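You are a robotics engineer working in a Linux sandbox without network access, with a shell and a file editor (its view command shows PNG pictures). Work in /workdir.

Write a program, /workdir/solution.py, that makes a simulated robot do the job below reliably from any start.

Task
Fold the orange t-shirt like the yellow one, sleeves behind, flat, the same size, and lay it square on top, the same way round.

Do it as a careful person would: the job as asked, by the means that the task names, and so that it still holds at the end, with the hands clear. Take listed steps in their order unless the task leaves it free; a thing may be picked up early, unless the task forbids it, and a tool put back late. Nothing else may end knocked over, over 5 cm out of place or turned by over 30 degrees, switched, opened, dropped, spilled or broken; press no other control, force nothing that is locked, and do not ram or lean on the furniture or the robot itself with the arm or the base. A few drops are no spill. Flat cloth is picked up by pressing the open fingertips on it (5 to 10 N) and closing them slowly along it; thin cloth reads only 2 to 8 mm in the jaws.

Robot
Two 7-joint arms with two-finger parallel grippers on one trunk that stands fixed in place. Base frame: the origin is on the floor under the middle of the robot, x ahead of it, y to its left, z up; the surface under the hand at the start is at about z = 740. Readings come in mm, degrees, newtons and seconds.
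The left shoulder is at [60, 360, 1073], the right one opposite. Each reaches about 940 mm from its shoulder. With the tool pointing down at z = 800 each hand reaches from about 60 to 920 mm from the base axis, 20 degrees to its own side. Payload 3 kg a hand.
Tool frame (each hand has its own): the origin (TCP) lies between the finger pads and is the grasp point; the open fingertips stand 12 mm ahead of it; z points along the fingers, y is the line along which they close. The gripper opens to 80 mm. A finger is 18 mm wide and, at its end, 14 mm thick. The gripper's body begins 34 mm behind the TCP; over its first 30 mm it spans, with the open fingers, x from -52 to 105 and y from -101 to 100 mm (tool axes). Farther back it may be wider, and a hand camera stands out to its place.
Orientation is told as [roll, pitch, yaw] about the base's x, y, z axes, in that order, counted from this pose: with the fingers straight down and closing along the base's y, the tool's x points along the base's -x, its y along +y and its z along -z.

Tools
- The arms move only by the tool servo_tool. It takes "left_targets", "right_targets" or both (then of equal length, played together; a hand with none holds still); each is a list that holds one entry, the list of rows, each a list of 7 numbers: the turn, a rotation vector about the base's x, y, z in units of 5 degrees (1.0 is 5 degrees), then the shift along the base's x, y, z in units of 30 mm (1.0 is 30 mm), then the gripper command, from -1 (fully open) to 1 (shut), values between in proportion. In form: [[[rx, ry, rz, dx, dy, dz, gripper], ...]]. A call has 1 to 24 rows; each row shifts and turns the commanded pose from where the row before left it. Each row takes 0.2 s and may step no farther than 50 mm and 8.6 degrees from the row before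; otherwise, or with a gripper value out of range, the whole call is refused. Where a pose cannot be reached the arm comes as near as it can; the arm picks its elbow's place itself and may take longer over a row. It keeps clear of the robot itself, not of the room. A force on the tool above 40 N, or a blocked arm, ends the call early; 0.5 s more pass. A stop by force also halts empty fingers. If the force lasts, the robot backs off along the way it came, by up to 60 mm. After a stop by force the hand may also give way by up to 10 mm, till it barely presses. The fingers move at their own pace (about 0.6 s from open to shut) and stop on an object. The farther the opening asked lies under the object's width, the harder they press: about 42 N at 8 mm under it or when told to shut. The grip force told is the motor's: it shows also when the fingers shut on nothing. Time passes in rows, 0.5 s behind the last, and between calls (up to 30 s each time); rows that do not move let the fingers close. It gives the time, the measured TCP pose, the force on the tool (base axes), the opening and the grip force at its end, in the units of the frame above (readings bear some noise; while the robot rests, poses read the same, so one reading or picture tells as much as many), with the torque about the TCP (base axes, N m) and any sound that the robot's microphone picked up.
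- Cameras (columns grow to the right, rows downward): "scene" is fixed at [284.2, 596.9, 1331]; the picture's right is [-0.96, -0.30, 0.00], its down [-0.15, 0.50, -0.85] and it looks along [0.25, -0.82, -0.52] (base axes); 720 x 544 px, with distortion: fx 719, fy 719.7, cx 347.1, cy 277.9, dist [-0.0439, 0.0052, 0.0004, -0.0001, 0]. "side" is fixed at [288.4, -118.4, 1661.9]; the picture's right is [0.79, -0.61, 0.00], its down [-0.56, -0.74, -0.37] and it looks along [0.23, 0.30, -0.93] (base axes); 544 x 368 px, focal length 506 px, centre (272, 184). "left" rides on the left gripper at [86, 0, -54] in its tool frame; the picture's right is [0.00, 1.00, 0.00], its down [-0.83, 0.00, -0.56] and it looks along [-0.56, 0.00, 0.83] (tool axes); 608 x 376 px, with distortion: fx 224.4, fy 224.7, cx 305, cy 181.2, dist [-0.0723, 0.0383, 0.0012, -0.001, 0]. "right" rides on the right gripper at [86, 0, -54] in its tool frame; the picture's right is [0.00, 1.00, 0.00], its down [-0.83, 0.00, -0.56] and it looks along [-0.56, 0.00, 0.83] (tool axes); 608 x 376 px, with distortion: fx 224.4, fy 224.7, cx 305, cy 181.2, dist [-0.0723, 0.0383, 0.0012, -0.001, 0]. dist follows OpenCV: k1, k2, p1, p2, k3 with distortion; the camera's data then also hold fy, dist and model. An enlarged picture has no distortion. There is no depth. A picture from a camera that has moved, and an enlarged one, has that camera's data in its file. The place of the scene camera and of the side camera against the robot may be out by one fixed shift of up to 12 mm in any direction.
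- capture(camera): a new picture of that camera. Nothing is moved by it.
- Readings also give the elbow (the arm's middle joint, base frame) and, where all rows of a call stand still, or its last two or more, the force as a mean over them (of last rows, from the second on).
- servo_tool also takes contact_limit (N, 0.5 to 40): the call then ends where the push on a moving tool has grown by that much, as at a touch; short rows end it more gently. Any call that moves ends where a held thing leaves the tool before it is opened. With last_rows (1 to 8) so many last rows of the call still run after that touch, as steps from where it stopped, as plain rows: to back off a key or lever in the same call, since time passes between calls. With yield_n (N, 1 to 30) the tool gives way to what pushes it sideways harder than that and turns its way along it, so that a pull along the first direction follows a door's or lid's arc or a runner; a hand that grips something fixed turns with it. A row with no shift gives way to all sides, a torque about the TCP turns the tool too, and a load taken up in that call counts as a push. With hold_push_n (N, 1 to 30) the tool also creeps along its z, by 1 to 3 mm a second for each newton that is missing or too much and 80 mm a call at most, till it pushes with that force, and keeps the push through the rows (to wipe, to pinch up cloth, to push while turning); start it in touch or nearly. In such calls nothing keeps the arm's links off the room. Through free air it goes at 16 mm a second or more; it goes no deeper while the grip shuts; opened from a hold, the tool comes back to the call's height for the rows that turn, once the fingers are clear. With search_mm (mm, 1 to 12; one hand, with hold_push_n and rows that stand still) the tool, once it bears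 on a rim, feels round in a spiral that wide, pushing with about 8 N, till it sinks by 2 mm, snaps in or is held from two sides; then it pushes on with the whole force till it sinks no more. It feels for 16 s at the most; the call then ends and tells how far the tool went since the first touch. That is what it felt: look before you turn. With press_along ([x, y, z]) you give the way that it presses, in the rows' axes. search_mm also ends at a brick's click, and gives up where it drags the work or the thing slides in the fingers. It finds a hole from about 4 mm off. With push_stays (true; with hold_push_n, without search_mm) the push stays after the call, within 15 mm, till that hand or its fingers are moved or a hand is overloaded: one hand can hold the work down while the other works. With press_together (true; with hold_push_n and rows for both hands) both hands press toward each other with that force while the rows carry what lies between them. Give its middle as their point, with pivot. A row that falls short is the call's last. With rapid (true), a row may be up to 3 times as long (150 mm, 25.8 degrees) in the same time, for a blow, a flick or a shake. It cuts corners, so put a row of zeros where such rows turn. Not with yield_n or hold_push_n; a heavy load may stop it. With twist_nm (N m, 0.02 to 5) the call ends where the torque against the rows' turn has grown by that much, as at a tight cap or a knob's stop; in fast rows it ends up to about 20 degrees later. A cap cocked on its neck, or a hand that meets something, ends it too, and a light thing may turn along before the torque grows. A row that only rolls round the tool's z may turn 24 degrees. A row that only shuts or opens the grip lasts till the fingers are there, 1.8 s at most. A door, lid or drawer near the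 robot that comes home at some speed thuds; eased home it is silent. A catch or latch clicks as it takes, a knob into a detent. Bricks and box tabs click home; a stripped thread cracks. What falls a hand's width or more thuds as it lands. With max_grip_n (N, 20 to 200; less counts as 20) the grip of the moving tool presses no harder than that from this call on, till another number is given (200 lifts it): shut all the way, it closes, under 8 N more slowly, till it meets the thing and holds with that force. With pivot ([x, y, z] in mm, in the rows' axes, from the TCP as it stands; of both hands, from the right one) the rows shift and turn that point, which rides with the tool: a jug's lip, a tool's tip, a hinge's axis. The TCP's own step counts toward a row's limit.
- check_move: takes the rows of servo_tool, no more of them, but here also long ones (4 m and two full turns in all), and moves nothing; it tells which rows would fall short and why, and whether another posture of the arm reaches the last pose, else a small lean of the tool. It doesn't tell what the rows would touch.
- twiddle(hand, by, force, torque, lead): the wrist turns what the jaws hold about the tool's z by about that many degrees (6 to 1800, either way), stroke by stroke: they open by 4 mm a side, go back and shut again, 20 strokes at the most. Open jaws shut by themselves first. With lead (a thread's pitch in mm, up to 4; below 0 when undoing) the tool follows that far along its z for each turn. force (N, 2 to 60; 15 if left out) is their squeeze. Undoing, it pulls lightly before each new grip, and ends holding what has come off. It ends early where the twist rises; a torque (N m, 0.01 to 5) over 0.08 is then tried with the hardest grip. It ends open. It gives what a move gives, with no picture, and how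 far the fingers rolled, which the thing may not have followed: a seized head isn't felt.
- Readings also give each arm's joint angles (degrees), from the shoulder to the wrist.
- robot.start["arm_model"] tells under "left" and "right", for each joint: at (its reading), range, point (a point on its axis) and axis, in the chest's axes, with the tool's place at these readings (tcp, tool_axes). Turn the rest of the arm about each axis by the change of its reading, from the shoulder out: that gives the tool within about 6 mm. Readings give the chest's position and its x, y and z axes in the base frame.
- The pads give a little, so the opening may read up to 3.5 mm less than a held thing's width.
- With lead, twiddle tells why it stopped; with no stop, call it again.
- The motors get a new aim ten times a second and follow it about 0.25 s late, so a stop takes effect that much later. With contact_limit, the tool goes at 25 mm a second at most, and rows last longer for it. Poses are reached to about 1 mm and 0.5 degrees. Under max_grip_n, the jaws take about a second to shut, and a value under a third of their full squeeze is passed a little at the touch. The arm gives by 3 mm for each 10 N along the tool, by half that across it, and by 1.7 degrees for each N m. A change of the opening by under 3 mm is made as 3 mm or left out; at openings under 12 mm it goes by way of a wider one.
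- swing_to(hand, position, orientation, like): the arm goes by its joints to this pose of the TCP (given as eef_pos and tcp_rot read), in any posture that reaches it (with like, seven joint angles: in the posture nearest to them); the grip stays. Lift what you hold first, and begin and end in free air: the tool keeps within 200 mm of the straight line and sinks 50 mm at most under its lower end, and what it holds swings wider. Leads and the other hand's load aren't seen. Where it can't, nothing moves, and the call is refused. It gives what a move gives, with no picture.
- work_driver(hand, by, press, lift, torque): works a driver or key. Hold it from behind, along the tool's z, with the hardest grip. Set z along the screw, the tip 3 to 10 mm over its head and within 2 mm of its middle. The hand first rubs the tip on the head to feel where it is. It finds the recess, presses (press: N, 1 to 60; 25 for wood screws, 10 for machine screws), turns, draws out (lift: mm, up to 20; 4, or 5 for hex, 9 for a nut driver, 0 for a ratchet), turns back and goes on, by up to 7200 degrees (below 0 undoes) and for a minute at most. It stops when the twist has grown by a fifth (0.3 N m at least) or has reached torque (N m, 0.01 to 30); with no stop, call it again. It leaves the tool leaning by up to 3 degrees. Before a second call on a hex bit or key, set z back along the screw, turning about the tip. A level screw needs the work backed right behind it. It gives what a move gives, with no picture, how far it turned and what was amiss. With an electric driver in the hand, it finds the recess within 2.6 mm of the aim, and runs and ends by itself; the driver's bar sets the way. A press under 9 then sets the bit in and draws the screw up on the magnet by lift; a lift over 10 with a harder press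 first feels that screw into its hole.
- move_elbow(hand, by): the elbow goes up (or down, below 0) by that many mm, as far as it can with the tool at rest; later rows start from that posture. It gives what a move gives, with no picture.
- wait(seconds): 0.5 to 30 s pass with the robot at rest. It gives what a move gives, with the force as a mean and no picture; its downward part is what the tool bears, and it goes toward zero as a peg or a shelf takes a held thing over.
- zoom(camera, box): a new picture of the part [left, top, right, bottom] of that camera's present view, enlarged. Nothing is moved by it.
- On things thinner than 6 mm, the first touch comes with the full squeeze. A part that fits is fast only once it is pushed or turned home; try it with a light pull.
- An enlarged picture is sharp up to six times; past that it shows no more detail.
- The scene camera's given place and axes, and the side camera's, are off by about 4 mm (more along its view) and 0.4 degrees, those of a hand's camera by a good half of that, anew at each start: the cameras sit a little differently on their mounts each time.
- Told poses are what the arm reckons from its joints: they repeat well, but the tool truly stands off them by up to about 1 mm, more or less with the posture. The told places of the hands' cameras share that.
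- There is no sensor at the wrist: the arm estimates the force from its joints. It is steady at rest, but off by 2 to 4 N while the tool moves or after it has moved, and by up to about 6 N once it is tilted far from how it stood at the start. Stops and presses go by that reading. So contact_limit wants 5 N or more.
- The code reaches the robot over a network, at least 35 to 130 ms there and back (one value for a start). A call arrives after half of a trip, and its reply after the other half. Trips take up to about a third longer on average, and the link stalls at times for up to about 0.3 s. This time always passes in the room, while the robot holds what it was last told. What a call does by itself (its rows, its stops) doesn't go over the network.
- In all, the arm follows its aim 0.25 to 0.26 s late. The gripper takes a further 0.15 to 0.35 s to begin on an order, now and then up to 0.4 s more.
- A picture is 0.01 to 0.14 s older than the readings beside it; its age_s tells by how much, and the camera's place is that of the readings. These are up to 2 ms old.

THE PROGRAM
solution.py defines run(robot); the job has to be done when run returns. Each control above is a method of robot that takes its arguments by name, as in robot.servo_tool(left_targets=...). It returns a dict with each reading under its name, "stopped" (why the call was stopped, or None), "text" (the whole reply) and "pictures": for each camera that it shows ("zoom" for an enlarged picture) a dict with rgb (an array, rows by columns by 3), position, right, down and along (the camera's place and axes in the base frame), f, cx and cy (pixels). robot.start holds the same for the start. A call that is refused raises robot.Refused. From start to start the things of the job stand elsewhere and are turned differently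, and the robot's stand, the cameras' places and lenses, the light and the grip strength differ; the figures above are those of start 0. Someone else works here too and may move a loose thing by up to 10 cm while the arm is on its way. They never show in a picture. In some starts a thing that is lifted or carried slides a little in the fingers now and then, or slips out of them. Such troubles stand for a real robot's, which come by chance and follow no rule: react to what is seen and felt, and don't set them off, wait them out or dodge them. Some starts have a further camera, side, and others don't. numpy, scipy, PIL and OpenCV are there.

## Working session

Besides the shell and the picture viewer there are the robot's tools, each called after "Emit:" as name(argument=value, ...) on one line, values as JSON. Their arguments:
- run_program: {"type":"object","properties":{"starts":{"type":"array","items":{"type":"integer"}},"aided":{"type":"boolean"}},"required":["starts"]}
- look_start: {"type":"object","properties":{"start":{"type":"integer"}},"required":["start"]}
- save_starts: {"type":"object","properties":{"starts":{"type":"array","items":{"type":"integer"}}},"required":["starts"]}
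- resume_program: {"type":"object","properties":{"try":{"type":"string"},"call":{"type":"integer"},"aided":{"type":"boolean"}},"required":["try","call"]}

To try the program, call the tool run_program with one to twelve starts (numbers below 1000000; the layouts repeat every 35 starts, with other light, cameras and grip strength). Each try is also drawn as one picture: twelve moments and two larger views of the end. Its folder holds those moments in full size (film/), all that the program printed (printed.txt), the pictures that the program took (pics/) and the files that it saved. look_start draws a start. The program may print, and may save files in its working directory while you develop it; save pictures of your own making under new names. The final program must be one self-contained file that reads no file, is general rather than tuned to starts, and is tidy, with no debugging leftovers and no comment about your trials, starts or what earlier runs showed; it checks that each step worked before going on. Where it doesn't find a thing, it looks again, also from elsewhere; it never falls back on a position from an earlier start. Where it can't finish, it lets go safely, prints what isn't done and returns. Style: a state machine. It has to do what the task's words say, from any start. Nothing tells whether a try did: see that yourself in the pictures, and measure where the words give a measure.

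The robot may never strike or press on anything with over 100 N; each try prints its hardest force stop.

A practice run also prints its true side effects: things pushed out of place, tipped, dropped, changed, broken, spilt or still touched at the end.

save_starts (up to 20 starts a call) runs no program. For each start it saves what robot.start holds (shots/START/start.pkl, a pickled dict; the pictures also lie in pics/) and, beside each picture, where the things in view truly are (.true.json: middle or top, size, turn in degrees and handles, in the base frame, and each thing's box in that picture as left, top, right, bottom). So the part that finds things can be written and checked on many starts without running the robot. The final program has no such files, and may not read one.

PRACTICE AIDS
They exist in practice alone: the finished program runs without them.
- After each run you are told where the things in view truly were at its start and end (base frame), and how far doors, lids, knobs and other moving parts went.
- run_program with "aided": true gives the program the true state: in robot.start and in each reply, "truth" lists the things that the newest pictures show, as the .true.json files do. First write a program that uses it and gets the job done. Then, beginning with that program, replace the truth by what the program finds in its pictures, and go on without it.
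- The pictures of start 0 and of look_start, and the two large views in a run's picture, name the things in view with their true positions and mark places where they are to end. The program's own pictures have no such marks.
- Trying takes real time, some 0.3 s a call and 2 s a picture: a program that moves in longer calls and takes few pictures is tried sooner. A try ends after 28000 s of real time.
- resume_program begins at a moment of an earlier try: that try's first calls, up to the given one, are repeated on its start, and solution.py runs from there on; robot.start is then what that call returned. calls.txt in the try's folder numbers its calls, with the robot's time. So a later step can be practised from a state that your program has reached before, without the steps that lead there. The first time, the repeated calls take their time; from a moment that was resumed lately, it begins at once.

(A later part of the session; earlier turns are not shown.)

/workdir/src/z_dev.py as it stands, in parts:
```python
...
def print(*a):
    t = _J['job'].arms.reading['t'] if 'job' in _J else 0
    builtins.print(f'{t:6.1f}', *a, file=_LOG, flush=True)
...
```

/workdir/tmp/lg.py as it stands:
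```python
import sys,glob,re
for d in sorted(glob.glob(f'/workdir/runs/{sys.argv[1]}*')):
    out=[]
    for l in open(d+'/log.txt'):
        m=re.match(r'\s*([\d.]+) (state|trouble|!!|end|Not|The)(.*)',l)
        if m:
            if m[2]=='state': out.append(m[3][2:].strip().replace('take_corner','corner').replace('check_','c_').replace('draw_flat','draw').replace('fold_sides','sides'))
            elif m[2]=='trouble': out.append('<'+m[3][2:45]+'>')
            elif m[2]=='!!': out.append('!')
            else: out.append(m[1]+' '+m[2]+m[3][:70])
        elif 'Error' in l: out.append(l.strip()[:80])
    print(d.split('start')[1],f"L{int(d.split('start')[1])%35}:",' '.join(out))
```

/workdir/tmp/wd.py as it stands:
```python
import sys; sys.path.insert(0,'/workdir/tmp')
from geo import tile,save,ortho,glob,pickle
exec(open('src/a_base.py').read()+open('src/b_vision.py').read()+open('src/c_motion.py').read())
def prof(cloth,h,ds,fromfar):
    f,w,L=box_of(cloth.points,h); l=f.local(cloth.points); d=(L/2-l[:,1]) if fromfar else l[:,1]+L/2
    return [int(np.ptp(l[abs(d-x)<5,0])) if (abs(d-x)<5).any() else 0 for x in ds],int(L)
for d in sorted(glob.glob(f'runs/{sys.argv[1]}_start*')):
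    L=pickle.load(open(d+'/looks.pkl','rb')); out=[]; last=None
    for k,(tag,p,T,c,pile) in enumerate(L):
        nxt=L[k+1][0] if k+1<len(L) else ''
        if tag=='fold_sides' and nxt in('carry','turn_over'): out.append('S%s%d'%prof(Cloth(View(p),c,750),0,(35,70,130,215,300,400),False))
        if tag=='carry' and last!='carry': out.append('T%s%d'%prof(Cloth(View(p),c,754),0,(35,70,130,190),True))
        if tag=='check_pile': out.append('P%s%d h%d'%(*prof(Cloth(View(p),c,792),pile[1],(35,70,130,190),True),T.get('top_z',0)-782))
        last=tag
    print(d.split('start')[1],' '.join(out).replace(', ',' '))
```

Emit:
run_program(starts=[560,562,565,568,569,573,574,580,583,586,587,588], aided=true)

```text
start 560: the program ran to its end; ended at 470 s after 264 calls; force stops 0; side effects: none; picture: runs/031_start560/film.png
truly, at the start (base frame, mm): orange t-shirt middle [540.0, 55.0, 768.0], its own corners (two of the hem, then the upper outer ends) [[545.0, 98.0, 742.0], [528.0, 29.0, 741.0], [608.0, 72.0, 751.0], [575.0, 125.0, 741.0]], the middle of its top edge [578.0, 108.0, 754.0], 19% lying open; folded yellow t-shirt middle [542.0, 304.0, 771.0], turned -78.0 degrees; folded green t-shirt middle [555.0, 305.0, 750.0], turned -81.0 degrees
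truly, at the end (base frame, mm): orange t-shirt middle [679.0, 117.0, 753.0], its own corners (two of the hem, then the upper outer ends) [[613.0, 299.0, 783.0], [494.0, 66.0, 747.0], [697.0, -152.0, 754.0], [689.0, 317.0, 758.0]], the middle of its top edge [626.0, 90.0, 746.0], 48% lying open; folded yellow t-shirt middle [542.0, 304.0, 771.0], turned -78.0 degrees; folded green t-shirt middle [555.0, 305.0, 750.0], turned -81.0 degrees; washing basket middle [995.0, -55.0, 780.0], turned -90.0 degrees

start 562: the program ran to its end; ended at 472 s after 260 calls; force stops 1, the hardest at 40 N; side effects: none; picture: runs/031_start562/film.png
truly, at the start (base frame, mm): orange t-shirt middle [580.0, -239.0, 768.0], its own corners (two of the hem, then the upper outer ends) [[594.0, -198.0, 742.0], [563.0, -261.0, 741.0], [649.0, -236.0, 751.0], [629.0, -177.0, 741.0]], the middle of its top edge [628.0, -195.0, 754.0], 19% lying open; folded yellow t-shirt middle [566.0, 64.0, 771.0], turned -100.0 degrees; folded green t-shirt middle [575.0, 50.0, 750.0], turned -103.0 degrees
truly, at the end (base frame, mm): orange t-shirt middle [571.0, -276.0, 749.0], its own corners (two of the hem, then the upper outer ends) [[790.0, -209.0, 747.0], [784.0, -289.0, 756.0], [488.0, -291.0, 751.0], [467.0, -328.0, 770.0]], the middle of its top edge [376.0, -295.0, 742.0], 48% lying open; washing basket middle [1045.0, -305.0, 780.0], turned -90.0 degrees; folded green t-shirt middle [575.0, 50.0, 750.0], turned -103.0 degrees; folded yellow t-shirt middle [566.0, 64.0, 771.0], turned -100.0 degrees

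start 565: the program ran to its end; ended at 473 s after 264 calls; force stops 1, the hardest at 40 N; side effects: none; picture: runs/031_start565/film.png
truly, at the start (base frame, mm): orange t-shirt middle [394.0, 129.0, 768.0], its own corners (two of the hem, then the upper outer ends) [[395.0, 172.0, 742.0], [385.0, 103.0, 741.0], [460.0, 153.0, 751.0], [422.0, 203.0, 741.0]], the middle of its top edge [427.0, 186.0, 754.0], 19% lying open; folded yellow t-shirt middle [467.0, 397.0, 771.0], turned -90.0 degrees; folded green t-shirt middle [478.0, 389.0, 750.0], turned -92.0 degrees
truly, at the end (base frame, mm): orange t-shirt middle [558.0, 107.0, 746.0], its own corners (two of the hem, then the upper outer ends) [[637.0, 367.0, 749.0], [441.0, 130.0, 756.0], [611.0, -121.0, 749.0], [374.0, 231.0, 743.0]], the middle of its top edge [463.0, -16.0, 742.0], 60% lying open; folded yellow t-shirt middle [467.0, 398.0, 771.0], turned -90.0 degrees; folded green t-shirt middle [478.0, 389.0, 750.0], turned -92.0 degrees

start 568: the program ran to its end; ended at 471 s after 258 calls; force stops 2, the hardest at 40 N; side effects: none; picture: runs/031_start568/film.png
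truly, at the start (base frame, mm): orange t-shirt middle [485.0, 56.0, 768.0], its own corners (two of the hem, then the upper outer ends) [[480.0, 99.0, 742.0], [480.0, 28.0, 741.0], [547.0, 88.0, 751.0], [503.0, 133.0, 741.0]], the middle of its top edge [510.0, 116.0, 754.0], 20% lying open; folded yellow t-shirt middle [429.0, 457.0, 771.0], turned -89.0 degrees; folded green t-shirt middle [440.0, 449.0, 750.0], turned -91.0 degrees; washing basket middle [895.0, -5.0, 780.0], turned -90.0 degrees
truly, at the end (base frame, mm): orange t-shirt middle [525.0, 78.0, 747.0], its own corners (two of the hem, then the upper outer ends) [[592.0, 332.0, 742.0], [412.0, 114.0, 746.0], [599.0, -171.0, 754.0], [358.0, 221.0, 747.0]], the middle of its top edge [427.0, -33.0, 743.0], 59% lying open

start 569: the program ran to its end; ended at 473 s after 252 calls; force stops 3, the hardest at 40 N; side effects: child tee is still touched; picture: runs/031_start569/film.png
truly, at the start (base frame, mm): orange t-shirt middle [369.0, 9.0, 768.0], its own corners (two of the hem, then the upper outer ends) [[375.0, 52.0, 742.0], [356.0, -16.0, 741.0], [437.0, 24.0, 751.0], [406.0, 79.0, 741.0]], the middle of its top edge [408.0, 61.0, 754.0], 19% lying open; folded yellow t-shirt middle [457.0, 344.0, 771.0], turned -63.0 degrees; folded green t-shirt middle [469.0, 339.0, 750.0], turned -66.0 degrees; washing basket middle [895.0, -5.0, 780.0], turned -90.0 degrees
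truly, at the end (base frame, mm): orange t-shirt middle [553.0, -31.0, 1136.0], its own corners (two of the hem, then the upper outer ends) [[606.0, 7.0, 902.0], [592.0, 33.0, 1070.0], [547.0, 23.0, 1375.0], [539.0, -108.0, 937.0]], the middle of its top edge [519.0, 7.0, 1161.0], 10% lying open; folded yellow t-shirt middle [457.0, 344.0, 771.0], turned -63.0 degrees; folded green t-shirt middle [469.0, 339.0, 750.0], turned -66.0 degrees

start 573: the program ran to its end; ended at 472 s after 264 calls; force stops 2, the hardest at 40 N; side effects: child tee is still touched; picture: runs/031_start573/film.png
truly, at the start (base frame, mm): orange t-shirt middle [434.0, 33.0, 768.0], its own corners (two of the hem, then the upper outer ends) [[452.0, 72.0, 742.0], [415.0, 12.0, 741.0], [503.0, 29.0, 751.0], [489.0, 90.0, 741.0]], the middle of its top edge [486.0, 72.0, 754.0], 19% lying open; folded yellow t-shirt middle [380.0, 409.0, 771.0], turned -76.0 degrees; folded green t-shirt middle [393.0, 410.0, 750.0], turned -78.0 degrees
truly, at the end (base frame, mm): orange t-shirt middle [553.0, -22.0, 1123.0], its own corners (two of the hem, then the upper outer ends) [[546.0, 34.0, 1047.0], [530.0, 4.0, 893.0], [532.0, -42.0, 925.0], [551.0, 7.0, 1384.0]], the middle of its top edge [483.0, 9.0, 1166.0], 13% lying open; washing basket middle [895.0, -55.0, 780.0], turned -90.0 degrees

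start 574: the program ran to its end; ended at 473 s after 274 calls; force stops 1, the hardest at 40 N; side effects: child tee is still touched; picture: runs/031_start574/film.png
truly, at the start (base frame, mm): orange t-shirt middle [516.0, 67.0, 768.0], its own corners (two of the hem, then the upper outer ends) [[536.0, 106.0, 742.0], [497.0, 47.0, 741.0], [586.0, 61.0, 751.0], [573.0, 122.0, 741.0]], the middle of its top edge [570.0, 105.0, 754.0], 19% lying open; folded yellow t-shirt middle [560.0, 478.0, 771.0], turned -81.0 degrees; folded green t-shirt middle [573.0, 478.0, 750.0], turned -83.0 degrees
truly, at the end (base frame, mm): orange t-shirt middle [548.0, -14.0, 1116.0], its own corners (two of the hem, then the upper outer ends) [[524.0, 34.0, 1038.0], [612.0, 53.0, 885.0], [507.0, -25.0, 920.0], [550.0, 5.0, 1384.0]], the middle of its top edge [500.0, 47.0, 1168.0], 13% lying open

start 580: the program ran to its end; ended at 474 s after 245 calls; force stops 1, the hardest at 40 N; side effects: none; picture: runs/031_start580/film.png
truly, at the start (base frame, mm): orange t-shirt middle [641.0, 45.0, 768.0], its own corners (two of the hem, then the upper outer ends) [[639.0, 88.0, 742.0], [634.0, 18.0, 741.0], [705.0, 73.0, 751.0], [664.0, 120.0, 741.0]], the middle of its top edge [670.0, 104.0, 754.0], 20% lying open; folded yellow t-shirt middle [650.0, 381.0, 771.0], turned -106.0 degrees; folded green t-shirt middle [657.0, 371.0, 750.0], turned -108.0 degrees
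truly, at the end (base frame, mm): orange t-shirt middle [669.0, 24.0, 758.0], its own corners (two of the hem, then the upper outer ends) [[729.0, 8.0, 763.0], [761.0, -4.0, 761.0], [678.0, 2.0, 762.0], [659.0, 18.0, 745.0]], the middle of its top edge [728.0, 0.0, 783.0], 21% lying open; folded yellow t-shirt middle [650.0, 381.0, 771.0], turned -106.0 degrees; folded green t-shirt middle [657.0, 371.0, 750.0], turned -108.0 degrees; washing basket middle [1145.0, -5.0, 780.0], turned -90.0 degrees

start 583: the program ran to its end; ended at 470 s after 251 calls; force stops 0; side effects: child tee is still touched; picture: runs/031_start583/film.png
truly, at the start (base frame, mm): orange t-shirt middle [611.0, 26.0, 768.0], its own corners (two of the hem, then the upper outer ends) [[649.0, 45.0, 742.0], [583.0, 22.0, 741.0], [662.0, -21.0, 751.0], [689.0, 35.0, 741.0]], the middle of its top edge [676.0, 23.0, 754.0], 20% lying open
truly, at the end (base frame, mm): orange t-shirt middle [549.0, 18.0, 1119.0], its own corners (two of the hem, then the upper outer ends) [[570.0, 9.0, 881.0], [614.0, 45.0, 1045.0], [552.0, -1.0, 1385.0], [561.0, 54.0, 922.0]], the middle of its top edge [484.0, 41.0, 1164.0], 9% lying open; folded yellow t-shirt middle [819.0, 236.0, 771.0], turned -126.0 degrees; folded green t-shirt middle [829.0, 226.0, 750.0], turned -128.0 degrees

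start 586: the program ran to its end; ended at 470 s after 258 calls; force stops 0; side effects: none; picture: runs/031_start586/film.png
truly, at the start (base frame, mm): orange t-shirt middle [681.0, -41.0, 768.0], its own corners (two of the hem, then the upper outer ends) [[679.0, 2.0, 742.0], [674.0, -68.0, 741.0], [745.0, -13.0, 751.0], [704.0, 34.0, 741.0]], the middle of its top edge [710.0, 18.0, 754.0], 19% lying open; folded yellow t-shirt middle [735.0, 319.0, 771.0], turned -107.0 degrees; folded green t-shirt middle [742.0, 309.0, 750.0], turned -110.0 degrees
truly, at the end (base frame, mm): orange t-shirt middle [779.0, 103.0, 757.0], its own corners (two of the hem, then the upper outer ends) [[724.0, -98.0, 742.0], [685.0, -74.0, 742.0], [691.0, 203.0, 747.0], [736.0, 212.0, 757.0]], the middle of its top edge [874.0, 229.0, 750.0], 44% lying open

start 587: the program ran to its end; ended at 474 s after 267 calls; force stops 1, the hardest at 40 N; side effects: child tee is still touched; picture: runs/031_start587/film.png
truly, at the start (base frame, mm): orange t-shirt middle [470.0, -13.0, 768.0], its own corners (two of the hem, then the upper outer ends) [[472.0, 30.0, 742.0], [461.0, -39.0, 741.0], [536.0, 10.0, 751.0], [499.0, 61.0, 741.0]], the middle of its top edge [504.0, 43.0, 754.0], 19% lying open; folded yellow t-shirt middle [497.0, 427.0, 771.0], turned -59.0 degrees; folded green t-shirt middle [509.0, 423.0, 750.0], turned -61.0 degrees
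truly, at the end (base frame, mm): orange t-shirt middle [555.0, -19.0, 1106.0], its own corners (two of the hem, then the upper outer ends) [[630.0, 38.0, 1042.0], [488.0, 13.0, 879.0], [604.0, -28.0, 909.0], [550.0, -3.0, 1383.0]], the middle of its top edge [590.0, 28.0, 1146.0], 14% lying open

start 588: the program ran to its end; ended at 470 s after 261 calls; force stops 0; side effects: tee pile was pushed out of place; child tee is still touched; picture: runs/031_start588/film.png
truly, at the start (base frame, mm): orange t-shirt middle [659.0, -3.0, 768.0], its own corners (two of the hem, then the upper outer ends) [[655.0, 40.0, 742.0], [652.0, -31.0, 741.0], [721.0, 27.0, 751.0], [679.0, 73.0, 741.0]], the middle of its top edge [685.0, 56.0, 754.0], 19% lying open; folded yellow t-shirt middle [725.0, 339.0, 771.0], turned -58.0 degrees; folded green t-shirt middle [737.0, 334.0, 750.0], turned -61.0 degrees
truly, at the end (base frame, mm): orange t-shirt middle [705.0, 326.0, 922.0], its own corners (two of the hem, then the upper outer ends) [[666.0, 406.0, 836.0], [772.0, 284.0, 859.0], [687.0, 342.0, 869.0], [702.0, 298.0, 864.0]], the middle of its top edge [719.0, 341.0, 812.0], 11% lying open; folded yellow t-shirt middle [622.0, 278.0, 771.0], turned -57.0 degrees; folded green t-shirt middle [632.0, 274.0, 750.0], turned -59.0 degrees
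```

```bash
cd /workdir && cat src/b_vision.py
```

```text
# ---------------------------------------------------------------- vision

class View:
    """A hand camera's picture as colour cues.

    red is 0 for wood and for grey things, high for orange and low for yellow and green;
    warm is higher for wood than for grey things, and highest for dyed cloth;
    rich is high where a warm colour is also bright, as on the table against the floor;
    orange is above 0 on the shirt as it lies on the table;
    dyed is above 0 on the shirt as it hangs before the walls, however dark it is.
    """

    def __init__(self, picture, neutral=None):
        self.picture = picture
        smooth = cv2.GaussianBlur(np.float32(picture["rgb"]), (0, 0), 0.8)
        r, g, b = np.log(smooth + 4).transpose(2, 0, 1)
        red = r - g + 0.6 * np.maximum(b - g, -0.75)
        rich = np.log(np.maximum(smooth[..., 0] - smooth[..., 2], 4))
        self.neutral = np.median(red) if neutral is None else neutral
        red -= self.neutral
        self.cues = {"red": red, "warm": r - b, "rich": rich,
                     "orange": np.minimum.reduce([red - 0.15, (r - b - 0.7) / 2, r - 3.4]),
                     "dyed": np.minimum(r - g - self.neutral - 0.46, (r - b - 1.0) / 2)}

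    def read(self, points, *names):
        """Which of the points the fingers leave in sight, and the named cues there."""
        pic = self.picture
        ray = np.asarray(points, float) - pic["position"]
        x, y, z = (ray @ np.asarray(pic[axis]) for axis in ("right", "down", "along"))
        ahead = z > 1
        x, y = x / np.where(ahead, z, 1), y / np.where(ahead, z, 1)
        r2 = x * x + y * y
        hidden = (y > 0.72) | ((y > 0.22) & (abs(x) > 0.27) & (abs(x) < 0.62 + y))
        k1, k2, p1, p2, k3 = pic.get("dist", (0, 0, 0, 0, 0))
        scale = 1 + r2 * (k1 + r2 * (k2 + r2 * k3))
        col = pic["cx"] + pic["f"] * (x * scale + 2 * p1 * x * y + p2 * (r2 + 2 * x * x))
        row = pic["cy"] + pic.get("fy", pic["f"]) * (
            y * scale + p1 * (r2 + 2 * y * y) + 2 * p2 * x * y)
        rows, cols = pic["rgb"].shape[:2]
        seen = (ahead & ~hidden & (r2 < 3) & (col > 1) & (col < cols - 2)
                & (row > 1) & (row < rows - 2))
        return seen, *(ndimage.map_coordinates(self.cues[name], [row, col], order=1,
                                               mode="nearest") for name in names)


def is_pile(red):
    return red < -0.12


class Cloth:
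    """The orange shirt as it lies, seen from above."""

    def __init__(self, view, centre, z):
        self.grid = Grid.around(centre, 400)
        seen, orange, red = view.read(self.grid.points(z), "orange", "red")
        self.orange = largest(opened(seen & (orange > 0), 3))
        self.pile = self.grid.xy[opened(seen & is_pile(red), 7)]
        self.mask = ndimage.binary_fill_holes(self.orange)
        self.face_up = self.shows_print(self.mask)
        self.area = self.grid.area(self.mask)
        self.points = self.grid.xy[self.mask]
        self.depth = self.grid.depth(self.mask)
        self.whole = not (grown(self.mask, 5) & ~ndimage.binary_erosion(seen)).any()

    def shows_print(self, within):
        return self.grid.area(opened(within & ~self.orange, 11)) > 1200

    def middle(self):
        return (self.points.min(0) + self.points.max(0)) / 2

    def still_at(self, view, place):
        """Whether a close view shows cloth and bare table round the place as before."""
        near = np.linalg.norm(self.grid.xy - place[:2], axis=-1) < 70
        seen, orange = view.read(self.grid.points(place[2])[near], "orange")
        cloth = seen & self.orange[near] & (self.depth[near] > 10)
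        bare = seen & (self.depth[near] < -25)
        changed = (cloth & (orange <= 0)) | (bare & (orange > 0))
        return changed.sum() <= 0.3 * (cloth | bare).sum()

    def find(self, shape):
        """Where a shape with one sleeve lies: frame of the collar, side of the sleeve, misfit."""
        coarse = self.grid.xy[::4, ::4][self.depth[::4, ::4] > -30]
        origins = coarse[abs(self.grid.read(self.depth, coarse)) < 30]
        points, normals = trace(shape, 24)
        probes = np.vstack([points - 10 * normals, points + 10 * normals])
        wanted = np.repeat([10.0, -10.0], len(points))
        found = []
        for side in (1, -1):
            scores = []
            for heading in range(0, 360, 4):
                places = origins[:, None] + Frame((0, 0), heading).world(probes * (side, 1))
                cost = np.minimum(abs(self.grid.read(self.depth, places) - wanted), 15).mean(1)
                scores.append((cost.min(), heading, origins[np.argmin(cost)]))
            _, heading, origin = min(scores, key=lambda score: score[0])
            outline = trace(shape, 8)[0] * (side, 1)
            frame, errors = fit_outline(self.grid, self.depth, outline, Frame(origin, heading))
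            found.append((frame, side, np.minimum(errors, 15).mean()))
        return min(found, key=lambda fit: fit[2])

    def find_body(self, guess):
        """Frame of the collar from the sides and the hem, and the misfit of each point."""
        return fit_outline(self.grid, self.depth, trace(BODY, 10)[0], guess)

    def blunt_end(self):
        """Of a shirt drawn out by its diagonal, a place at the sleeve's end and its heading."""
        centred = self.points - self.points.mean(0)
        along = np.linalg.eigh(centred.T @ centred)[1][:, 1]
        ends = []
        for way in (along, -along):
            reach = centred @ way
            ends.append((np.count_nonzero(reach > reach.max() - 60),
                         self.points[reach > reach.max() - 36].mean(0), heading_of(way)))
        return max(ends, key=lambda end: end[0])[1:]

    def loose_corners(self):
        """Places just inside corners that stand out, with their headings; the far side first."""
        centred = self.points - self.points.mean(0)
        across = np.linalg.eigh(centred.T @ centred)[1][:, 0]
        far_side = wrap(heading_of(across), 0, 180)
        for heading in far_side + vec(0, 90, -90, 180, 45, -45, 135, -135):
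            tip = self.points[np.argmax(centred @ direction(heading))]
            near = self.points[np.linalg.norm(self.points - tip, axis=1) < 45]
            yield tip + 18 * unit(near.mean(0) - tip), heading


class Table:
    """Where the table top is, and how far each place is from its edge and from things."""

    def __init__(self, views, earlier=None):
        self.grid = Grid((100, -800), (1250, 800), 4.0)
        wood, orange, yellow, sighted = np.zeros((4, *self.grid.xy.shape[:2]), bool)
        points = self.grid.points(TABLE)
        for view in views:
            seen, red, cue = view.read(points, "red", "orange")
            orange |= opened(seen & (cue > 0), 5)
            yellow |= opened(seen & is_pile(red), 5)
            sighted |= seen
        orange = hull(largest(orange))
        for view in views:
            wood |= self.bare_wood(grown(orange, 61), *view.read(points, "red", "warm", "rich"))
        top = earlier.inland > 0 if earlier else hull(opened(wood, 7) | orange)
        covered = top & sighted & ~wood
        pile = largest(opened(covered & yellow, 15))
        # Narrow patches that are not wood are the arms' shadows.
        others = covered & ~grown(orange, 11) & ~grown(pile, 15)
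        tall = opened(others, 11) & grown(opened(others, 27), 21)
        self.inland = self.grid.depth(top)
        self.room = self.grid.depth(~(tall | (grown(pile, 9) & ~wood)))
        self.headroom = self.grid.depth(~tall)
        self.shirt, self.pile = self.grid.xy[orange], self.grid.xy[pile]

    def read(self, field, xy):
        return self.grid.read(getattr(self, field), np.asarray(xy, float)[..., :2])

    @staticmethod
    def bare_wood(seed, seen, red, warm, rich):
        """The plain surface that spreads from the seed without crossing a sharp edge."""
        plain = seen & (abs(red) < 0.09)
        if np.count_nonzero(plain & seed) < 200:
            return np.zeros_like(seen)
        for cue, lowest in ((warm, -0.3), (rich, -0.55)):
            slope = ndimage.gaussian_gradient_magnitude(cue, 1.2)
            plain = plain & (cue > np.median(cue[plain & seed]) + lowest) & (slope < 0.03)
        labels, _ = ndimage.label(opened(plain, 5))
        share = np.bincount(labels[seed], minlength=2)[1:]
        return grown(np.isin(labels, 1 + np.flatnonzero(share > 0.3 * share.max())), 5) & seen


class Square:
    """A folded shirt's outline: a frame at its middle that heads to the collar, and its size."""

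    THIN_TIPS = 6.0

    def __init__(self, points):
        box = box_of(points, 0.0)[0]
        frame = max((box.moved(turn=turn) for turn in (0, 90, 180, -90)),
                    key=lambda frame: self.notch(frame.local(points)))
        self.frame = Frame(frame.world((0, self.THIN_TIPS / 2)), wrap(frame.heading))
        self.width, self.length = np.ptp(frame.local(points), axis=0) + (0, self.THIN_TIPS)

    @staticmethod
    def notch(local):
        """How far the middle of the far end lies behind the points either side of it."""
        def end(u):
            return local[abs(local[:, 0] - u) < 12, 1].max(initial=0.0)
        return min(end(52), end(-52)) - end(0) + 0.05 * (np.ptp(local[:, 1]))


class Packet:
    """The folded orange shirt's outline, in a frame at its middle."""

    def __init__(self, cloth, heading):
        self.frame, self.width, self.length = box_of(cloth.points, heading)
        outline = hull(cloth.mask)
        self.face_up = cloth.shows_print(outline)
        self.filled = cloth.grid.area(outline) / (self.width * self.length)

    def matches(self, pile, within):
        return (self.face_up and self.filled > 0.82 and abs(self.width - pile.width) < within
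                and abs(self.length - pile.length) < within)


def yellow_points(view, centre, z):
    grid = Grid.around(centre, 260, 1.5)
    seen, red, rich = view.read(grid.points(z), "red", "rich")
    pile = largest(opened(seen & is_pile(red), 7))
    if grid.area(pile) < 15000:
        return None
    top = largest(opened(pile & (rich > np.median(rich[pile]) - 0.7), 7))
    return grid.xy[top] if not (grown(top, 5) & ~seen).any() else None


def lowest_tip(views, top):
    """The lowest tip of the cloth that hangs from top, where all views agree on cloth.

    Of two tips that hang about as low, the one nearer the plumb line is the hem corner.
    """
    ranges = np.arange(-140, 141, 3.5), np.arange(-140, 141, 3.5), np.arange(-570, -140, 3.0)
    points = top + np.stack(np.meshgrid(*ranges, indexing="ij"), -1)
    solid = np.ones(points.shape[:3], bool)
    sightings = np.zeros(points.shape[:3], int)
    for view in views:
        seen, dyed = view.read(points[solid], "dyed")
        orange = seen & (dyed > 0)
        sightings[solid] += orange
        solid[solid] = orange | ~seen
    cloth = points[largest(ndimage.binary_opening(sightings * solid >= 3, np.ones((2, 2, 2))))]
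    if len(cloth) < 2000:
        raise Trouble("no hanging shirt in sight")
    aside = np.linalg.norm(cloth[:, :2] - top[:2], axis=1)
    tip = cloth[np.argmin(cloth[:, 2] + 0.4 * aside)]
    near = cloth[np.linalg.norm(cloth - tip, axis=1) < 25]
    bottom = near[:, 2].min()
    return vec(*near[near[:, 2] < bottom + 7, :2].mean(0), bottom)
```

```bash
cd /workdir && python tmp/lg.py 031 | sed 's/if o.get.*TimeoutError: cap/CAP/' | cut -c1-900
```

```text
560 L0: begin pick_up corner lay_out draw c_flat sides turn_over carry c_pile take_off corner change_hands corner change_hands corner change_hands corner change_hands pick_up corner change_hands corner lay_out pick_up corner lay_out draw pick_up CAP 466.6 end real 4604
562 L2: begin pick_up corner lay_out draw c_flat sides turn_over carry ! <there is no cloth in the fingers> carry c_pile take_off corner change_hands corner change_hands corner change_hands corner lay_out pick_up corner lay_out draw c_flat sides CAP 469.0 end real 4414
565 L5: begin pick_up corner lay_out draw c_flat sides turn_over ! <stopped in row 5 (left hand): the held thin> turn_over carry c_pile push_pile_back take_off corner <the hanging tip was missed> pick_up corner <the hanging tip was missed> pick_up corner change_hands corner lay_out pick_up CAP 468.8 end real 4330
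568 L8: begin pick_up corner lay_out draw c_flat sides ! turn_over carry c_pile push_pile_back take_off corner <the hanging tip was missed> pick_up corner change_hands corner lay_out pick_up corner lay_out draw pick_up corner lay_out draw CAP 467.0 end real 4334
569 L9: begin pick_up corner lay_out draw c_flat sides ! ! turn_over carry c_pile push_pile_back take_off <the shirt is not where it was> take_off <the shirt is not where it was> take_off corner change_hands corner lay_out <there is no cloth in the fingers> pick_up corner change_hands corner lay_out pick_up corner lay_out draw pick_up corner CAP 468.1 end real 4575
573 L13: begin pick_up corner lay_out draw c_flat sides turn_over carry c_pile push_pile_back take_off corner <the hanging tip was missed> pick_up corner <the hanging tip was missed> pick_up corner change_hands corner lay_out pick_up ! corner CAP 468.9 end real 4422
574 L14: begin pick_up corner lay_out draw c_flat sides turn_over carry draw_pile_near carry c_pile push_pile_back ! ! ! push_pile_back take_off corner change_hands corner lay_out pick_up corner lay_out draw pick_up corner change_hands corner lay_out pick_up corner CAP 469.1 end real 4380
580 L20: begin pick_up corner lay_out draw c_flat sides turn_over carry ! c_pile take_off corner change_hands corner change_hands corner lay_out pick_up corner lay_out draw c_flat sides turn_over CAP 468.4 end real 4419
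583 L23: begin pick_up corner lay_out draw c_flat sides turn_over carry c_pile take_off corner change_hands corner lay_out pick_up corner change_hands ! <stopped in row 1 (left hand): the held thin> pick_up corner change_hands corner lay_out pick_up corner CAP 468.1 end real 4281
586 L26: begin pick_up corner lay_out draw c_flat sides turn_over carry pick_up corner change_hands corner change_hands corner change_hands corner lay_out pick_up corner lay_out draw pick_up corner change_hands corner lay_out pick_up corner lay_out draw CAP 468.9 end real 4252
587 L27: begin pick_up corner lay_out draw c_flat sides turn_over carry draw_pile_near carry c_pile push_pile_back take_off corner <the hanging tip was missed> pick_up corner change_hands corner lay_out pick_up corner lay_out draw pick_up corner CAP 468.3 end real 4319
588 L28: begin pick_up corner lay_out draw c_flat sides turn_over carry pick_up corner change_hands corner ! ! ! ! ! ! ! ! ! lay_out pick_up corner lay_out draw c_flat sides turn_over carry draw_pile_near carry CAP 466.9 end real 4105
```

```bash
cd /workdir && cat tmp/lk.py && python tmp/lk.py 031 carry,check_pile 8 1.7 160
```

```text
import sys; sys.path.insert(0,'/workdir/tmp')
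from geo import *
# lk.py RUN tags ncols res radius [max per run] [starts]
run=sys.argv[1]; tags=sys.argv[2].split(','); n=int(sys.argv[3]); res=float(sys.argv[4]); R=float(sys.argv[5]); sl=eval('slice('+sys.argv[6]+')') if len(sys.argv)>6 else slice(None)
only=eval(sys.argv[7]) if len(sys.argv)>7 else None
ims=[]
for d in sorted(glob.glob(f'/workdir/runs/{run}_start*'),key=lambda s:int(s.split('start')[1])):
    s=int(d.split('start')[1])
    if only and s not in only: continue
    try: L=pickle.load(open(d+'/looks.pkl','rb'))
    except Exception: continue
    for tag,p,T,c,pile in [l for l in L if tags==['all'] or l[0] in tags][sl]:
        z=795 if tag in('check_pile','take_off','push_pile_back') else 748
        if z>790: c=pile[0]
        o=ortho(p,c[0]-R,c[0]+R,c[1]-R,c[1]+R,z,res); o=np.uint8(np.clip(o*(150/max(60,np.percentile(o[...,0],60))),0,255))
        if z>790:
            a=np.radians(pile[1]); dd=np.array([np.cos(a),np.sin(a)]); uu=np.array([-dd[1],dd[0]])
            q=np.array([uu*i*pile[2]/2+dd*j*pile[3]/2 for i,j in ((1,1),(1,-1),(-1,-1),(-1,1))]); cv2.polylines(o,[((R-q[:,::-1])/res).astype('i4')],True,(0,0,255))
        cv2.putText(o,f'{s} {tag[:7]} {T.get("top_z","")}',(3,12),0,.42,(0,255,255)); ims.append(o)
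save('/workdir/tmp/a.png',tile(ims,min(n,len(ims))))
```

View /workdir/tmp/a.png

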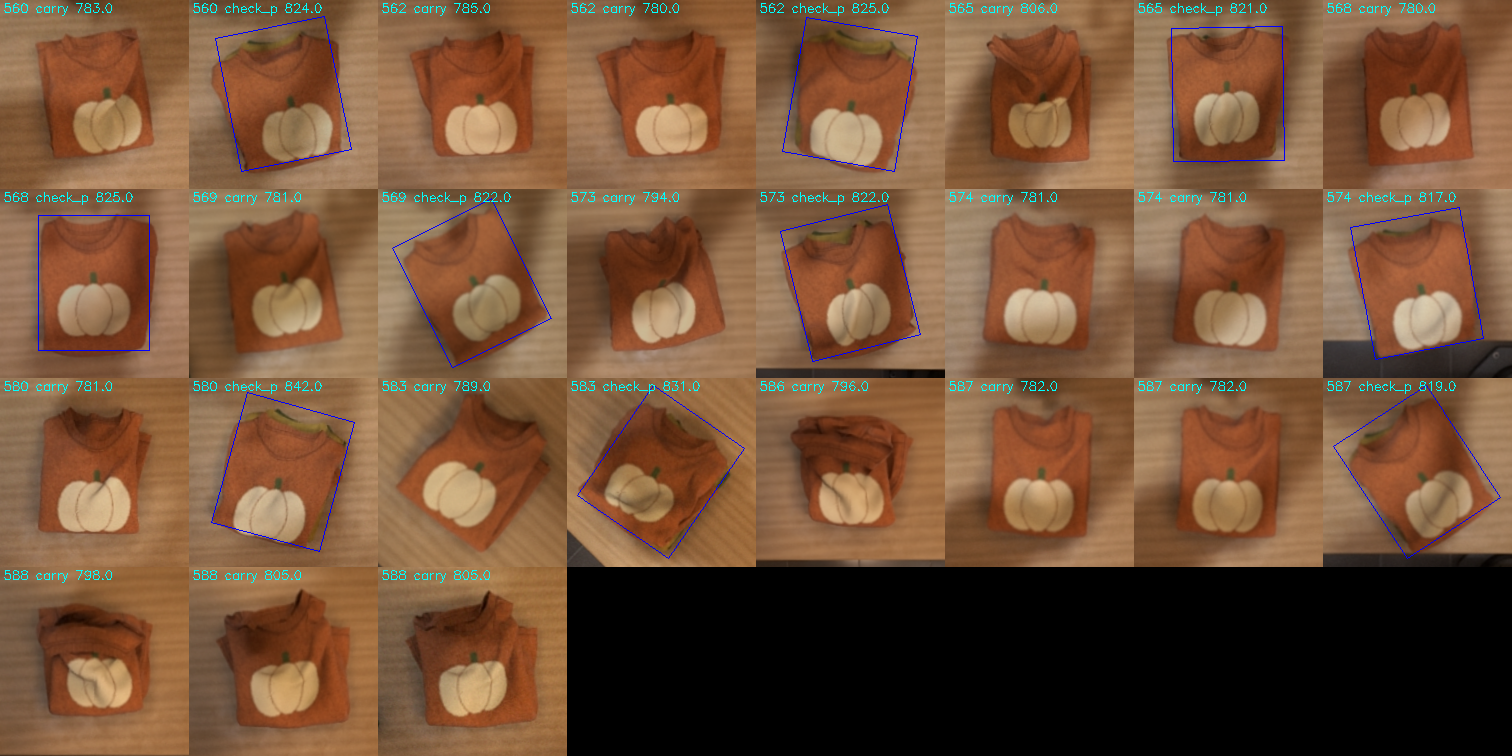

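```bash
cd /workdir && python tmp/wd.py 031; for s in 560 562 565 568 569 573 574 580 583 587; do echo $s $(grep "edges" runs/031_start$s/log.txt); done
```

```text
560 S[165 167 169 169 167 159]438 T[168 170 173 168]205 P[220 209 188 167]213 h42
562 S[168 166 166 158 156 176]427 T[204 194 172 164]202 P[199 196 172 150]208 h43
565 S[166 166 164 164 162 160]438 T[152 162 168 162]228 P[206 202 180 160]228 h39
568 S[168 168 170 172 172 166]443 T[164 172 176 176]233 P[194 196 188 178]242 h43
569 S[170 171 175 177 173 151]433 T[160 168 177 177]224 P[181 184 187 171]228 h40
573 S[175 177 179 181 181 143]423 T[162 174 183 192]213 P[196 202 189 180]216 h40
574 S[176 179 173 168 167 165]434 T[171 171 170 176]218 P[203 202 185 175]216 h35
580 S[171 169 165 159 152 151]424 T[174 172 160 166]210 P[192 201 170 164]205 h60
583 S[160 164 166 168 171 164]443 T[160 177 182 185]228 P[189 202 188 173]209 h49
586 S[168 160 146 126 144 78]398 T[198 177 154 0]184
587 S[168 170 168 166 166 164]434 T[166 164 164 166]221 P[188 181 174 163]223 h37
588 S[171 170 158 138 158 56]414 T[188 180 172 76]186 S[180 184 182 176 170 178]412 T[166 219 188 190]224
560 212.7 edges beyond the pile's: [ 19. -23. 9. 9.]
562 239.8 edges beyond the pile's: [ -1. -33. 9. 9.]
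565 248.8 edges beyond the pile's: [ 9. 2. 11. 2.]
568 219.8 edges beyond the pile's: [-4. 1. 12. 11.]
569 244.7 edges beyond the pile's: [-1. -5. 2. 9.]
573 226.8 edges beyond the pile's: [ 9. -21. 7. 10.]
574 222.5 edges beyond the pile's: [ 11. -10. 8. -1.]
580 223.6 edges beyond the pile's: [ 7. -29. 4. 5.]
583 229.0 edges beyond the pile's: [ 14. -22. -0. 3.]
587 233.0 edges beyond the pile's: [-2. -9. 1. 7.]
```

```bash
cd /workdir && python tmp/lk.py 031 check_flat,fold_sides,turn_over,carry 7 2.6 290 "0,7" "[580,583,586,588]"; grep -v '!!' runs/031_start586/log.txt | sed -n 1,60p | grep -v feel | cut -c1-220 | sed -n 8,42p; grep -n "def push_inland" -A22 src_025/d_job.py
```

```text
  39.0 state: take_corner
  49.5   tip [716, -1, 926] len 465 [721.0, 8.0, 921.0] [921, 1083, 1360, 937]
  53.6 state: lay_out
  61.5 state: draw_flat
  71.1   look draw_flat call 44 area 96500   top 782.0
  71.1   yoke [537, -90] 22 1 2.2
  81.1   pinch call 51 l[549, 70, 754] F8.2 w3.4 q[28, 36, 2, 121, -4, 22, -35] r[664, -198, 756] F8.7 w3.4 q[-6, 45, 21, 107, -28, 33, -79]
  90.5 state: check_flat
  94.0   look check_flat call 56 area 134456   top 766.0
  94.0   body [472, 6] -0.8 [ 2.  10.1 11.5] collar 9.7 plan [480, 0] 0.0
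  94.0 state: fold_sides
 107.9   pinch call 62 r[619, -201, 755] F7.5 w6.0 q[1, 38, 13, 118, -18, 26, 29]
 114.5   look fold_sides call 65 area 103600   top 771.0
 123.1   pinch call 70 l[626, 197, 754] F8.5 w4.3 q[24, 38, -8, 116, 12, 25, 7]
 130.2   look fold_sides call 73 area 66272   top 790.0
 139.5   pinch call 79 r[830, -92, 757] F7.1 w3.1 q[24, 72, -4, 54, -17, 43, 64]
 146.1   look fold_sides call 82 area 63328   top 789.0
 158.7   pinch call 88 l[799, 142, 754] F6.8 w4.0 q[24, 68, -13, 59, 14, 54, 40]
 164.7   look fold_sides call 91 area 56740   top 784.0
 164.7 state: turn_over
 178.0   pinch call 99 l[534, 84, 758] F9.4 w7.0 q[29, 33, 2, 124, 68, 22, -124] r[535, -60, 758] F8.2 w5.2 q[-5, 41, 34, 128, 17, 7, -88]
 183.7 state: carry
 190.1   look carry call 103 area 20248   top 796.0
 190.1   packet [200, 184] 0.84 0.0
 190.1 state: pick_up
 197.3   look pick_up call 111 area 20676   top 796.0
 197.3   yoke [740, -123] 151 -1 9.0
 197.3   flank [743, -179] 152 -1 11.1
 209.3   pinch call 116 r[754, -38, 756] F4.2 w2.9 q[17, 66, 13, 62, -15, 53, 40]
 210.8 state: take_corner
 220.6   tip [670, -6, 950] len 441 [665.0, -118.0, 987.0] [1196, 1263, 1025, 987]
 225.7 state: change_hands
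 231.4 state: take_corner
 240.1   tip [650, -48, 986] len 405 [623.0, -118.0, 1029.0] [1056, 1029, 1168, 1291]
 247.9 state: change_hands
456:    def push_inland(self, cloth, frame, overhang):
457-        """Draws a collar end that hangs over the table's edge onto the table."""
458-        d = overhang + 50
459-        half = self.pinch_pair(cloth, frame, d, TABLE + 10)
460-        self.arms.move(abreast(frame, half, d + 10, TABLE + 45, SPLAY),
461-                       abreast(frame, half, d + overhang + 35, TABLE + 40, SPLAY, step=25), grip(HANDS, 36),
462-                       abreast(frame, half + 20, d + overhang + 35, TABLE + 140, SPLAY))
463-        return self.turn_over
464-
465-    def carry(self):
466-        """Lays the packet on the pile; a pile that the right hand cannot span is drawn near."""
467-        cloth = self.look(200, TABLE + 14)
468-        packet = Packet(cloth, self.frame.heading)
469-        if not packet.fits(self.pile):
470-            return self.pick_up
471-        self.measure_pile()
472-        if touchdown(self.pile.frame) < 52 and self.pile_home is None:
473-            return self.draw_pile_near
474-        self.transfer(cloth, packet, TABLE, self.pile.frame, self.pile_top)
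475-        return self.check_pile
476-
477-    def draw_pile_near(self):
478-        self.pile_home = self.pile.frame
```

View /workdir/tmp/a.png

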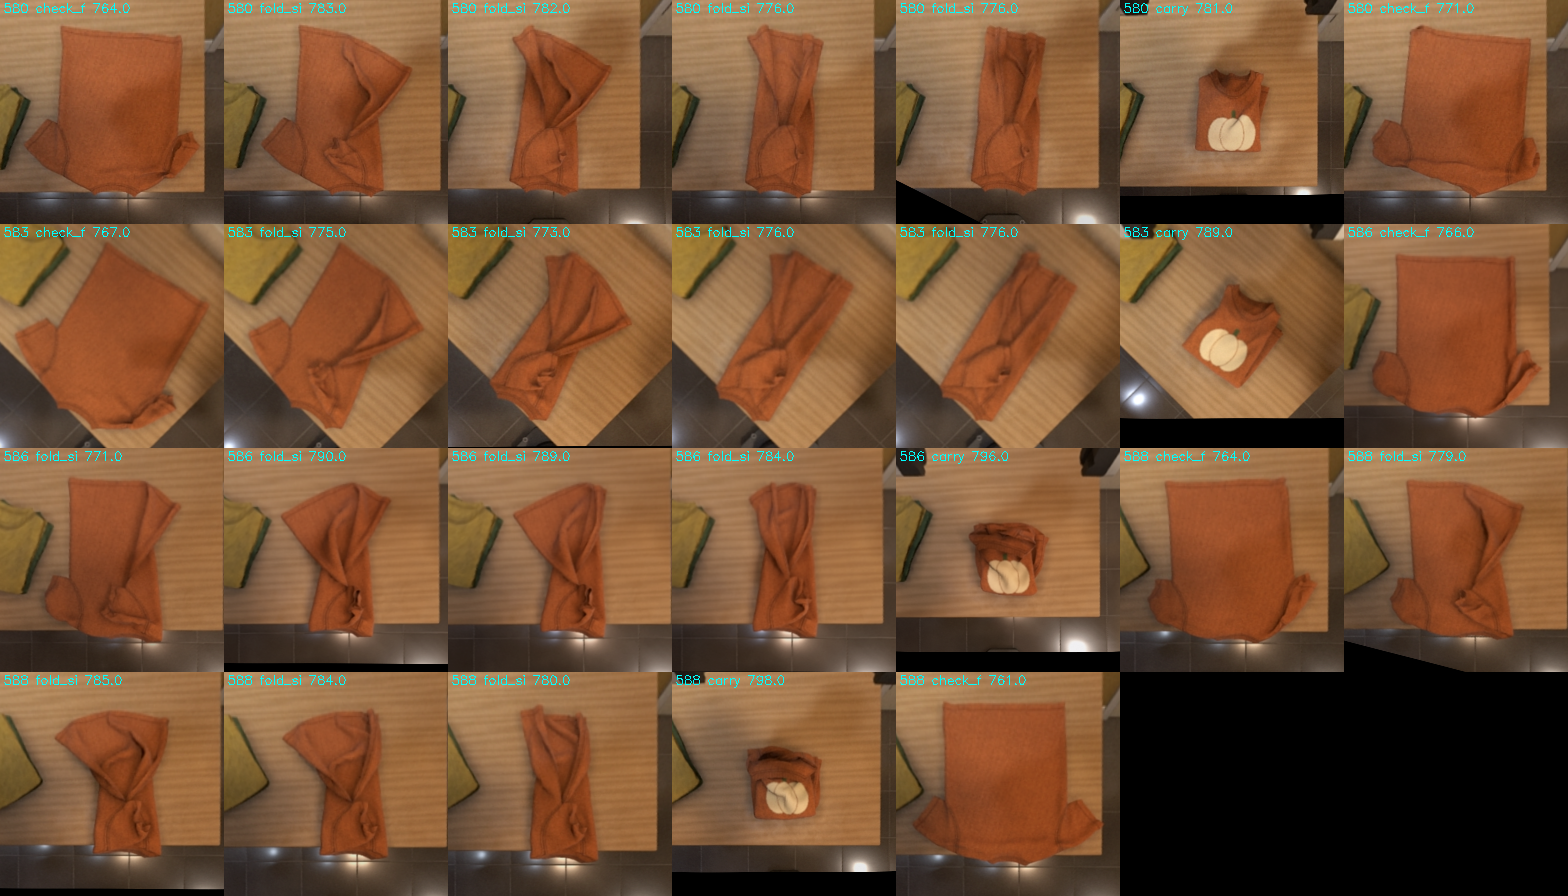

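```bash
cd /workdir && python - <<'E'
import json,glob
for s in range(35):
    T={}
    for f in glob.glob(f'shots/{s}/**/*.true.json',recursive=True):
        j=json.load(open(f))
        j=j if isinstance(j,list) else j.get('things',j)
        for t in j: T[t['name'].split()[-2]]=t
    o=T.get('orange',{});y=T.get('yellow',{});b=T.get('washing',{})
    print(s,[int(v) for v in o.get('centre',[])[:2]],[int(v) for v in y.get('centre',[])[:2]],y.get('yaw'),[int(v) for v in b.get('centre',[])[:2]],b.get('yaw'))
E
cat tmp/pl.py | head -30
```

```text
0 [540, 55] [542, 304] -78.0 [] None
1 [597, -95] [506, 313] -89.0 [] None
2 [580, -239] [566, 64] -100.0 [] None
3 [596, -68] [627, 254] -110.0 [] None
4 [546, -100] [559, 317] -82.0 [] None
5 [394, 129] [467, 397] -90.0 [] None
6 [427, -176] [413, 202] -95.0 [] None
7 [533, 44] [591, 344] -97.0 [] None
8 [485, 56] [429, 457] -89.0 [] None
9 [369, 9] [457, 344] -63.0 [895, -5] -90.0
10 [412, 0] [495, 309] -116.0 [] None
11 [506, -15] [494, 291] -79.0 [] None
12 [504, -36] [436, 252] -98.0 [] None
13 [434, 33] [380, 409] -76.0 [] None
14 [516, 67] [560, 478] -81.0 [] None
15 [606, -55] [579, 356] -87.0 [] None
16 [464, -148] [462, 142] -68.0 [] None
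17 [533, 48] [529, 401] -114.0 [] None
18 [513, -74] [587, 268] -79.0 [] None
19 [537, -61] [483, 243] -82.0 [] None
20 [641, 45] [650, 381] -106.0 [] None
21 [362, 26] [405, 326] -62.0 [] None
22 [463, -43] [429, 325] -104.0 [895, -55] -90.0
23 [611, 26] [819, 236] -126.0 [877, -389] -135.0
24 [447, -75] [402, 370] -82.0 [] None
25 [523, 18] [543, 346] -68.0 [] None
26 [681, -41] [735, 319] -107.0 [] None
27 [470, -13] [497, 427] -59.0 [] None
28 [659, -3] [725, 339] -58.0 [] None
29 [555, 33] [525, 438] -99.0 [] None
30 [589, -85] [543, 230] -72.0 [] None
31 [386, -110] [413, 328] -97.0 [] None
32 [460, -66] [596, 259] -83.0 [] None
33 [370, -81] [429, 294] -69.0 [] None
34 [507, 65] [484, 343] -82.0 [] None
import sys,time; sys.path.insert(0,'/workdir/tmp')
from geo import tile,save,ortho,glob,pickle,loadpic
exec(open('src/a_base.py').read()+open('src/b_vision.py').read()+open('src/c_motion.py').read())
ims=[]
for d in sorted(glob.glob(f'runs/{sys.argv[1]}_start*')):
    fs=[f for f in sorted(glob.glob(d+'/pics/*.png')) if not f.split('/')[-1].startswith('000')][:4]
    T=Table([View(loadpic(f)) for f in fs])
    o=np.zeros(T.inland.shape+(3,),'u1'); o[T.inland>0]=(120,90,60); o[T.room<0]=(255,255,255)
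    if hasattr(T,'headroom'): o[T.headroom<0]=(150,150,255)
    def px(p): return ((np.asarray(p)-T.grid.low)/4).astype('i4')
    for pts,c in ((T.shirt,(160,80,0)),(T.pile,(255,255,0))):
        i=px(pts); o[i[:,0],i[:,1]]=c
    out=d.split('start')[1]
    for sd,sides,c in ((-1,(-1,),(0,255,0)),(0,(1,-1),(255,0,255))):
        f=laying_place(T,sd)
        for s in sides:
            q=f.world([(s*240,0),(s*248,-63),(s*185,-215),(-s*23,-260),(-s*90,-290),(-s*100,-130),(-s*240,0)])
            cv2.polylines(o,[px(q)[:,::-1].copy()],True,c)
        out+=f' lay{f.origin.round()} {f.heading}'
    f=folding_place(T); q=f.world([(52,0),(247,105),(195,187),(160,215),(160,430),(-160,430),(-160,215),(-195,187),(-247,105),(-52,0)]); cv2.polylines(o,[px(q)[:,::-1].copy()],True,(0,255,255))
    h=hanging_place(T); cv2.circle(o,tuple(px(h)[::-1].tolist()),4,(255,0,0),-1)
    print(out,'fold',f.origin,f.heading,'hang',h)
    o=o[::-1,::-1][20:,30:-30].copy(); cv2.putText(o,d.split('start')[1],(3,12),0,.45,(0,255,255)); ims.append(o)
save('tmp/a.png',tile(ims,4))
```

```bash
cd /workdir && grep -n "2 \* self.pile.length" tmp/p2.py src_025/d_job.py | cut -c1-220; python tmp/wd.py 029; python - <<'E'
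import pickle,glob,numpy as np
for d in sorted(glob.glob('runs/031_start*')):
    L=pickle.load(open(d+'/looks.pkl','rb'))
    for tag,p,T,c,pile in L:
        if tag=='carry':
            oc=np.array(T['own_corners']); k=[k for k in T if 'top' in k and k!='top_z']
            print(d[-3:],oc.astype(int).tolist(),[T[x] for x in k]); break
E
```

```text
tmp/p2.py:136:        end = length - LENGTH + 2 * self.pile.length - inset - 29
src_025/d_job.py:433:        end = length - LENGTH + 2 * self.pile.length - inset - 15
525 
527 S[162 168 166 168 162 153]439 T[164 182 181 183]233 P[207 209 190 183]229 h39
530 S[160 159 160 166 164 162]435 T[139 165 170 172]230 P[174 188 176 168]223 h40
533 S[154 154 158 158 164 156]432 T[158 164 166 168]220 P[200 202 182 164]234 h35
534 S[162 165 171 177 178 165]440 T[154 178 180 184]235 P[226 220 201 179]227 h37
538 S[152 154 162 172 170 164]437 T[151 182 190 183]236 P[200 202 191 174]226 h38
539 S[158 160 163 169 172 160]432 T[167 167 174 173]218 P[200 197 185 173]219 h36
545 S[169 168 165 159 151 152]437 T[162 156 162 158]207
548 S[158 161 163 166 164 140]433
551 S[176 174 168 162 158 144]410 T[172 170 170 170]207
552 S[168 170 172 170 166 152]440 T[170 166 174 178]216 P[190 185 177 174]218 h41
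553 S[162 160 156 152 150 74]408 T[142 160 164 166]220 P[159 194 179 160]212 h45
560 [[695, 54, 755], [704, 8, 759], [590, 55, 768], [627, 7, 745]] []
562 [[627, -150, 742], [645, -293, 755], [563, -219, 770], [560, -237, 745]] []
565 [[635, 79, 756], [626, 41, 754], [568, 115, 773], [581, 143, 766]] []
568 [[649, 126, 755], [639, 29, 750], [599, 108, 770], [585, 154, 751]] []
569 [[628, 105, 749], [639, 39, 754], [582, 116, 770], [604, 120, 762]] []
573 [[629, 132, 752], [633, 13, 758], [563, 115, 786], [549, 138, 756]] []
574 [[723, 150, 756], [716, 77, 750], [639, 134, 774], [666, 82, 748]] []
580 [[756, 26, 752], [742, 2, 750], [681, 94, 762], [673, 70, 749]] []
583 [[695, -52, 756], [645, -116, 749], [640, 3, 771], [621, -49, 749]] []
586 [[763, 19, 754], [729, -93, 762], [696, 53, 760], [725, -35, 745]] []
587 [[730, 21, 747], [716, -13, 757], [652, 65, 760], [647, 38, 749]] []
588 [[765, 45, 759], [748, -74, 755], [692, 46, 764], [742, -32, 753]] []
```

```bash
cd /workdir && python tmp/lk.py 031 turn_over,carry,check_pile 6 1.0 140 "0,3" "[560,562,573,580,568,574]"
```

```text
(no output)
```

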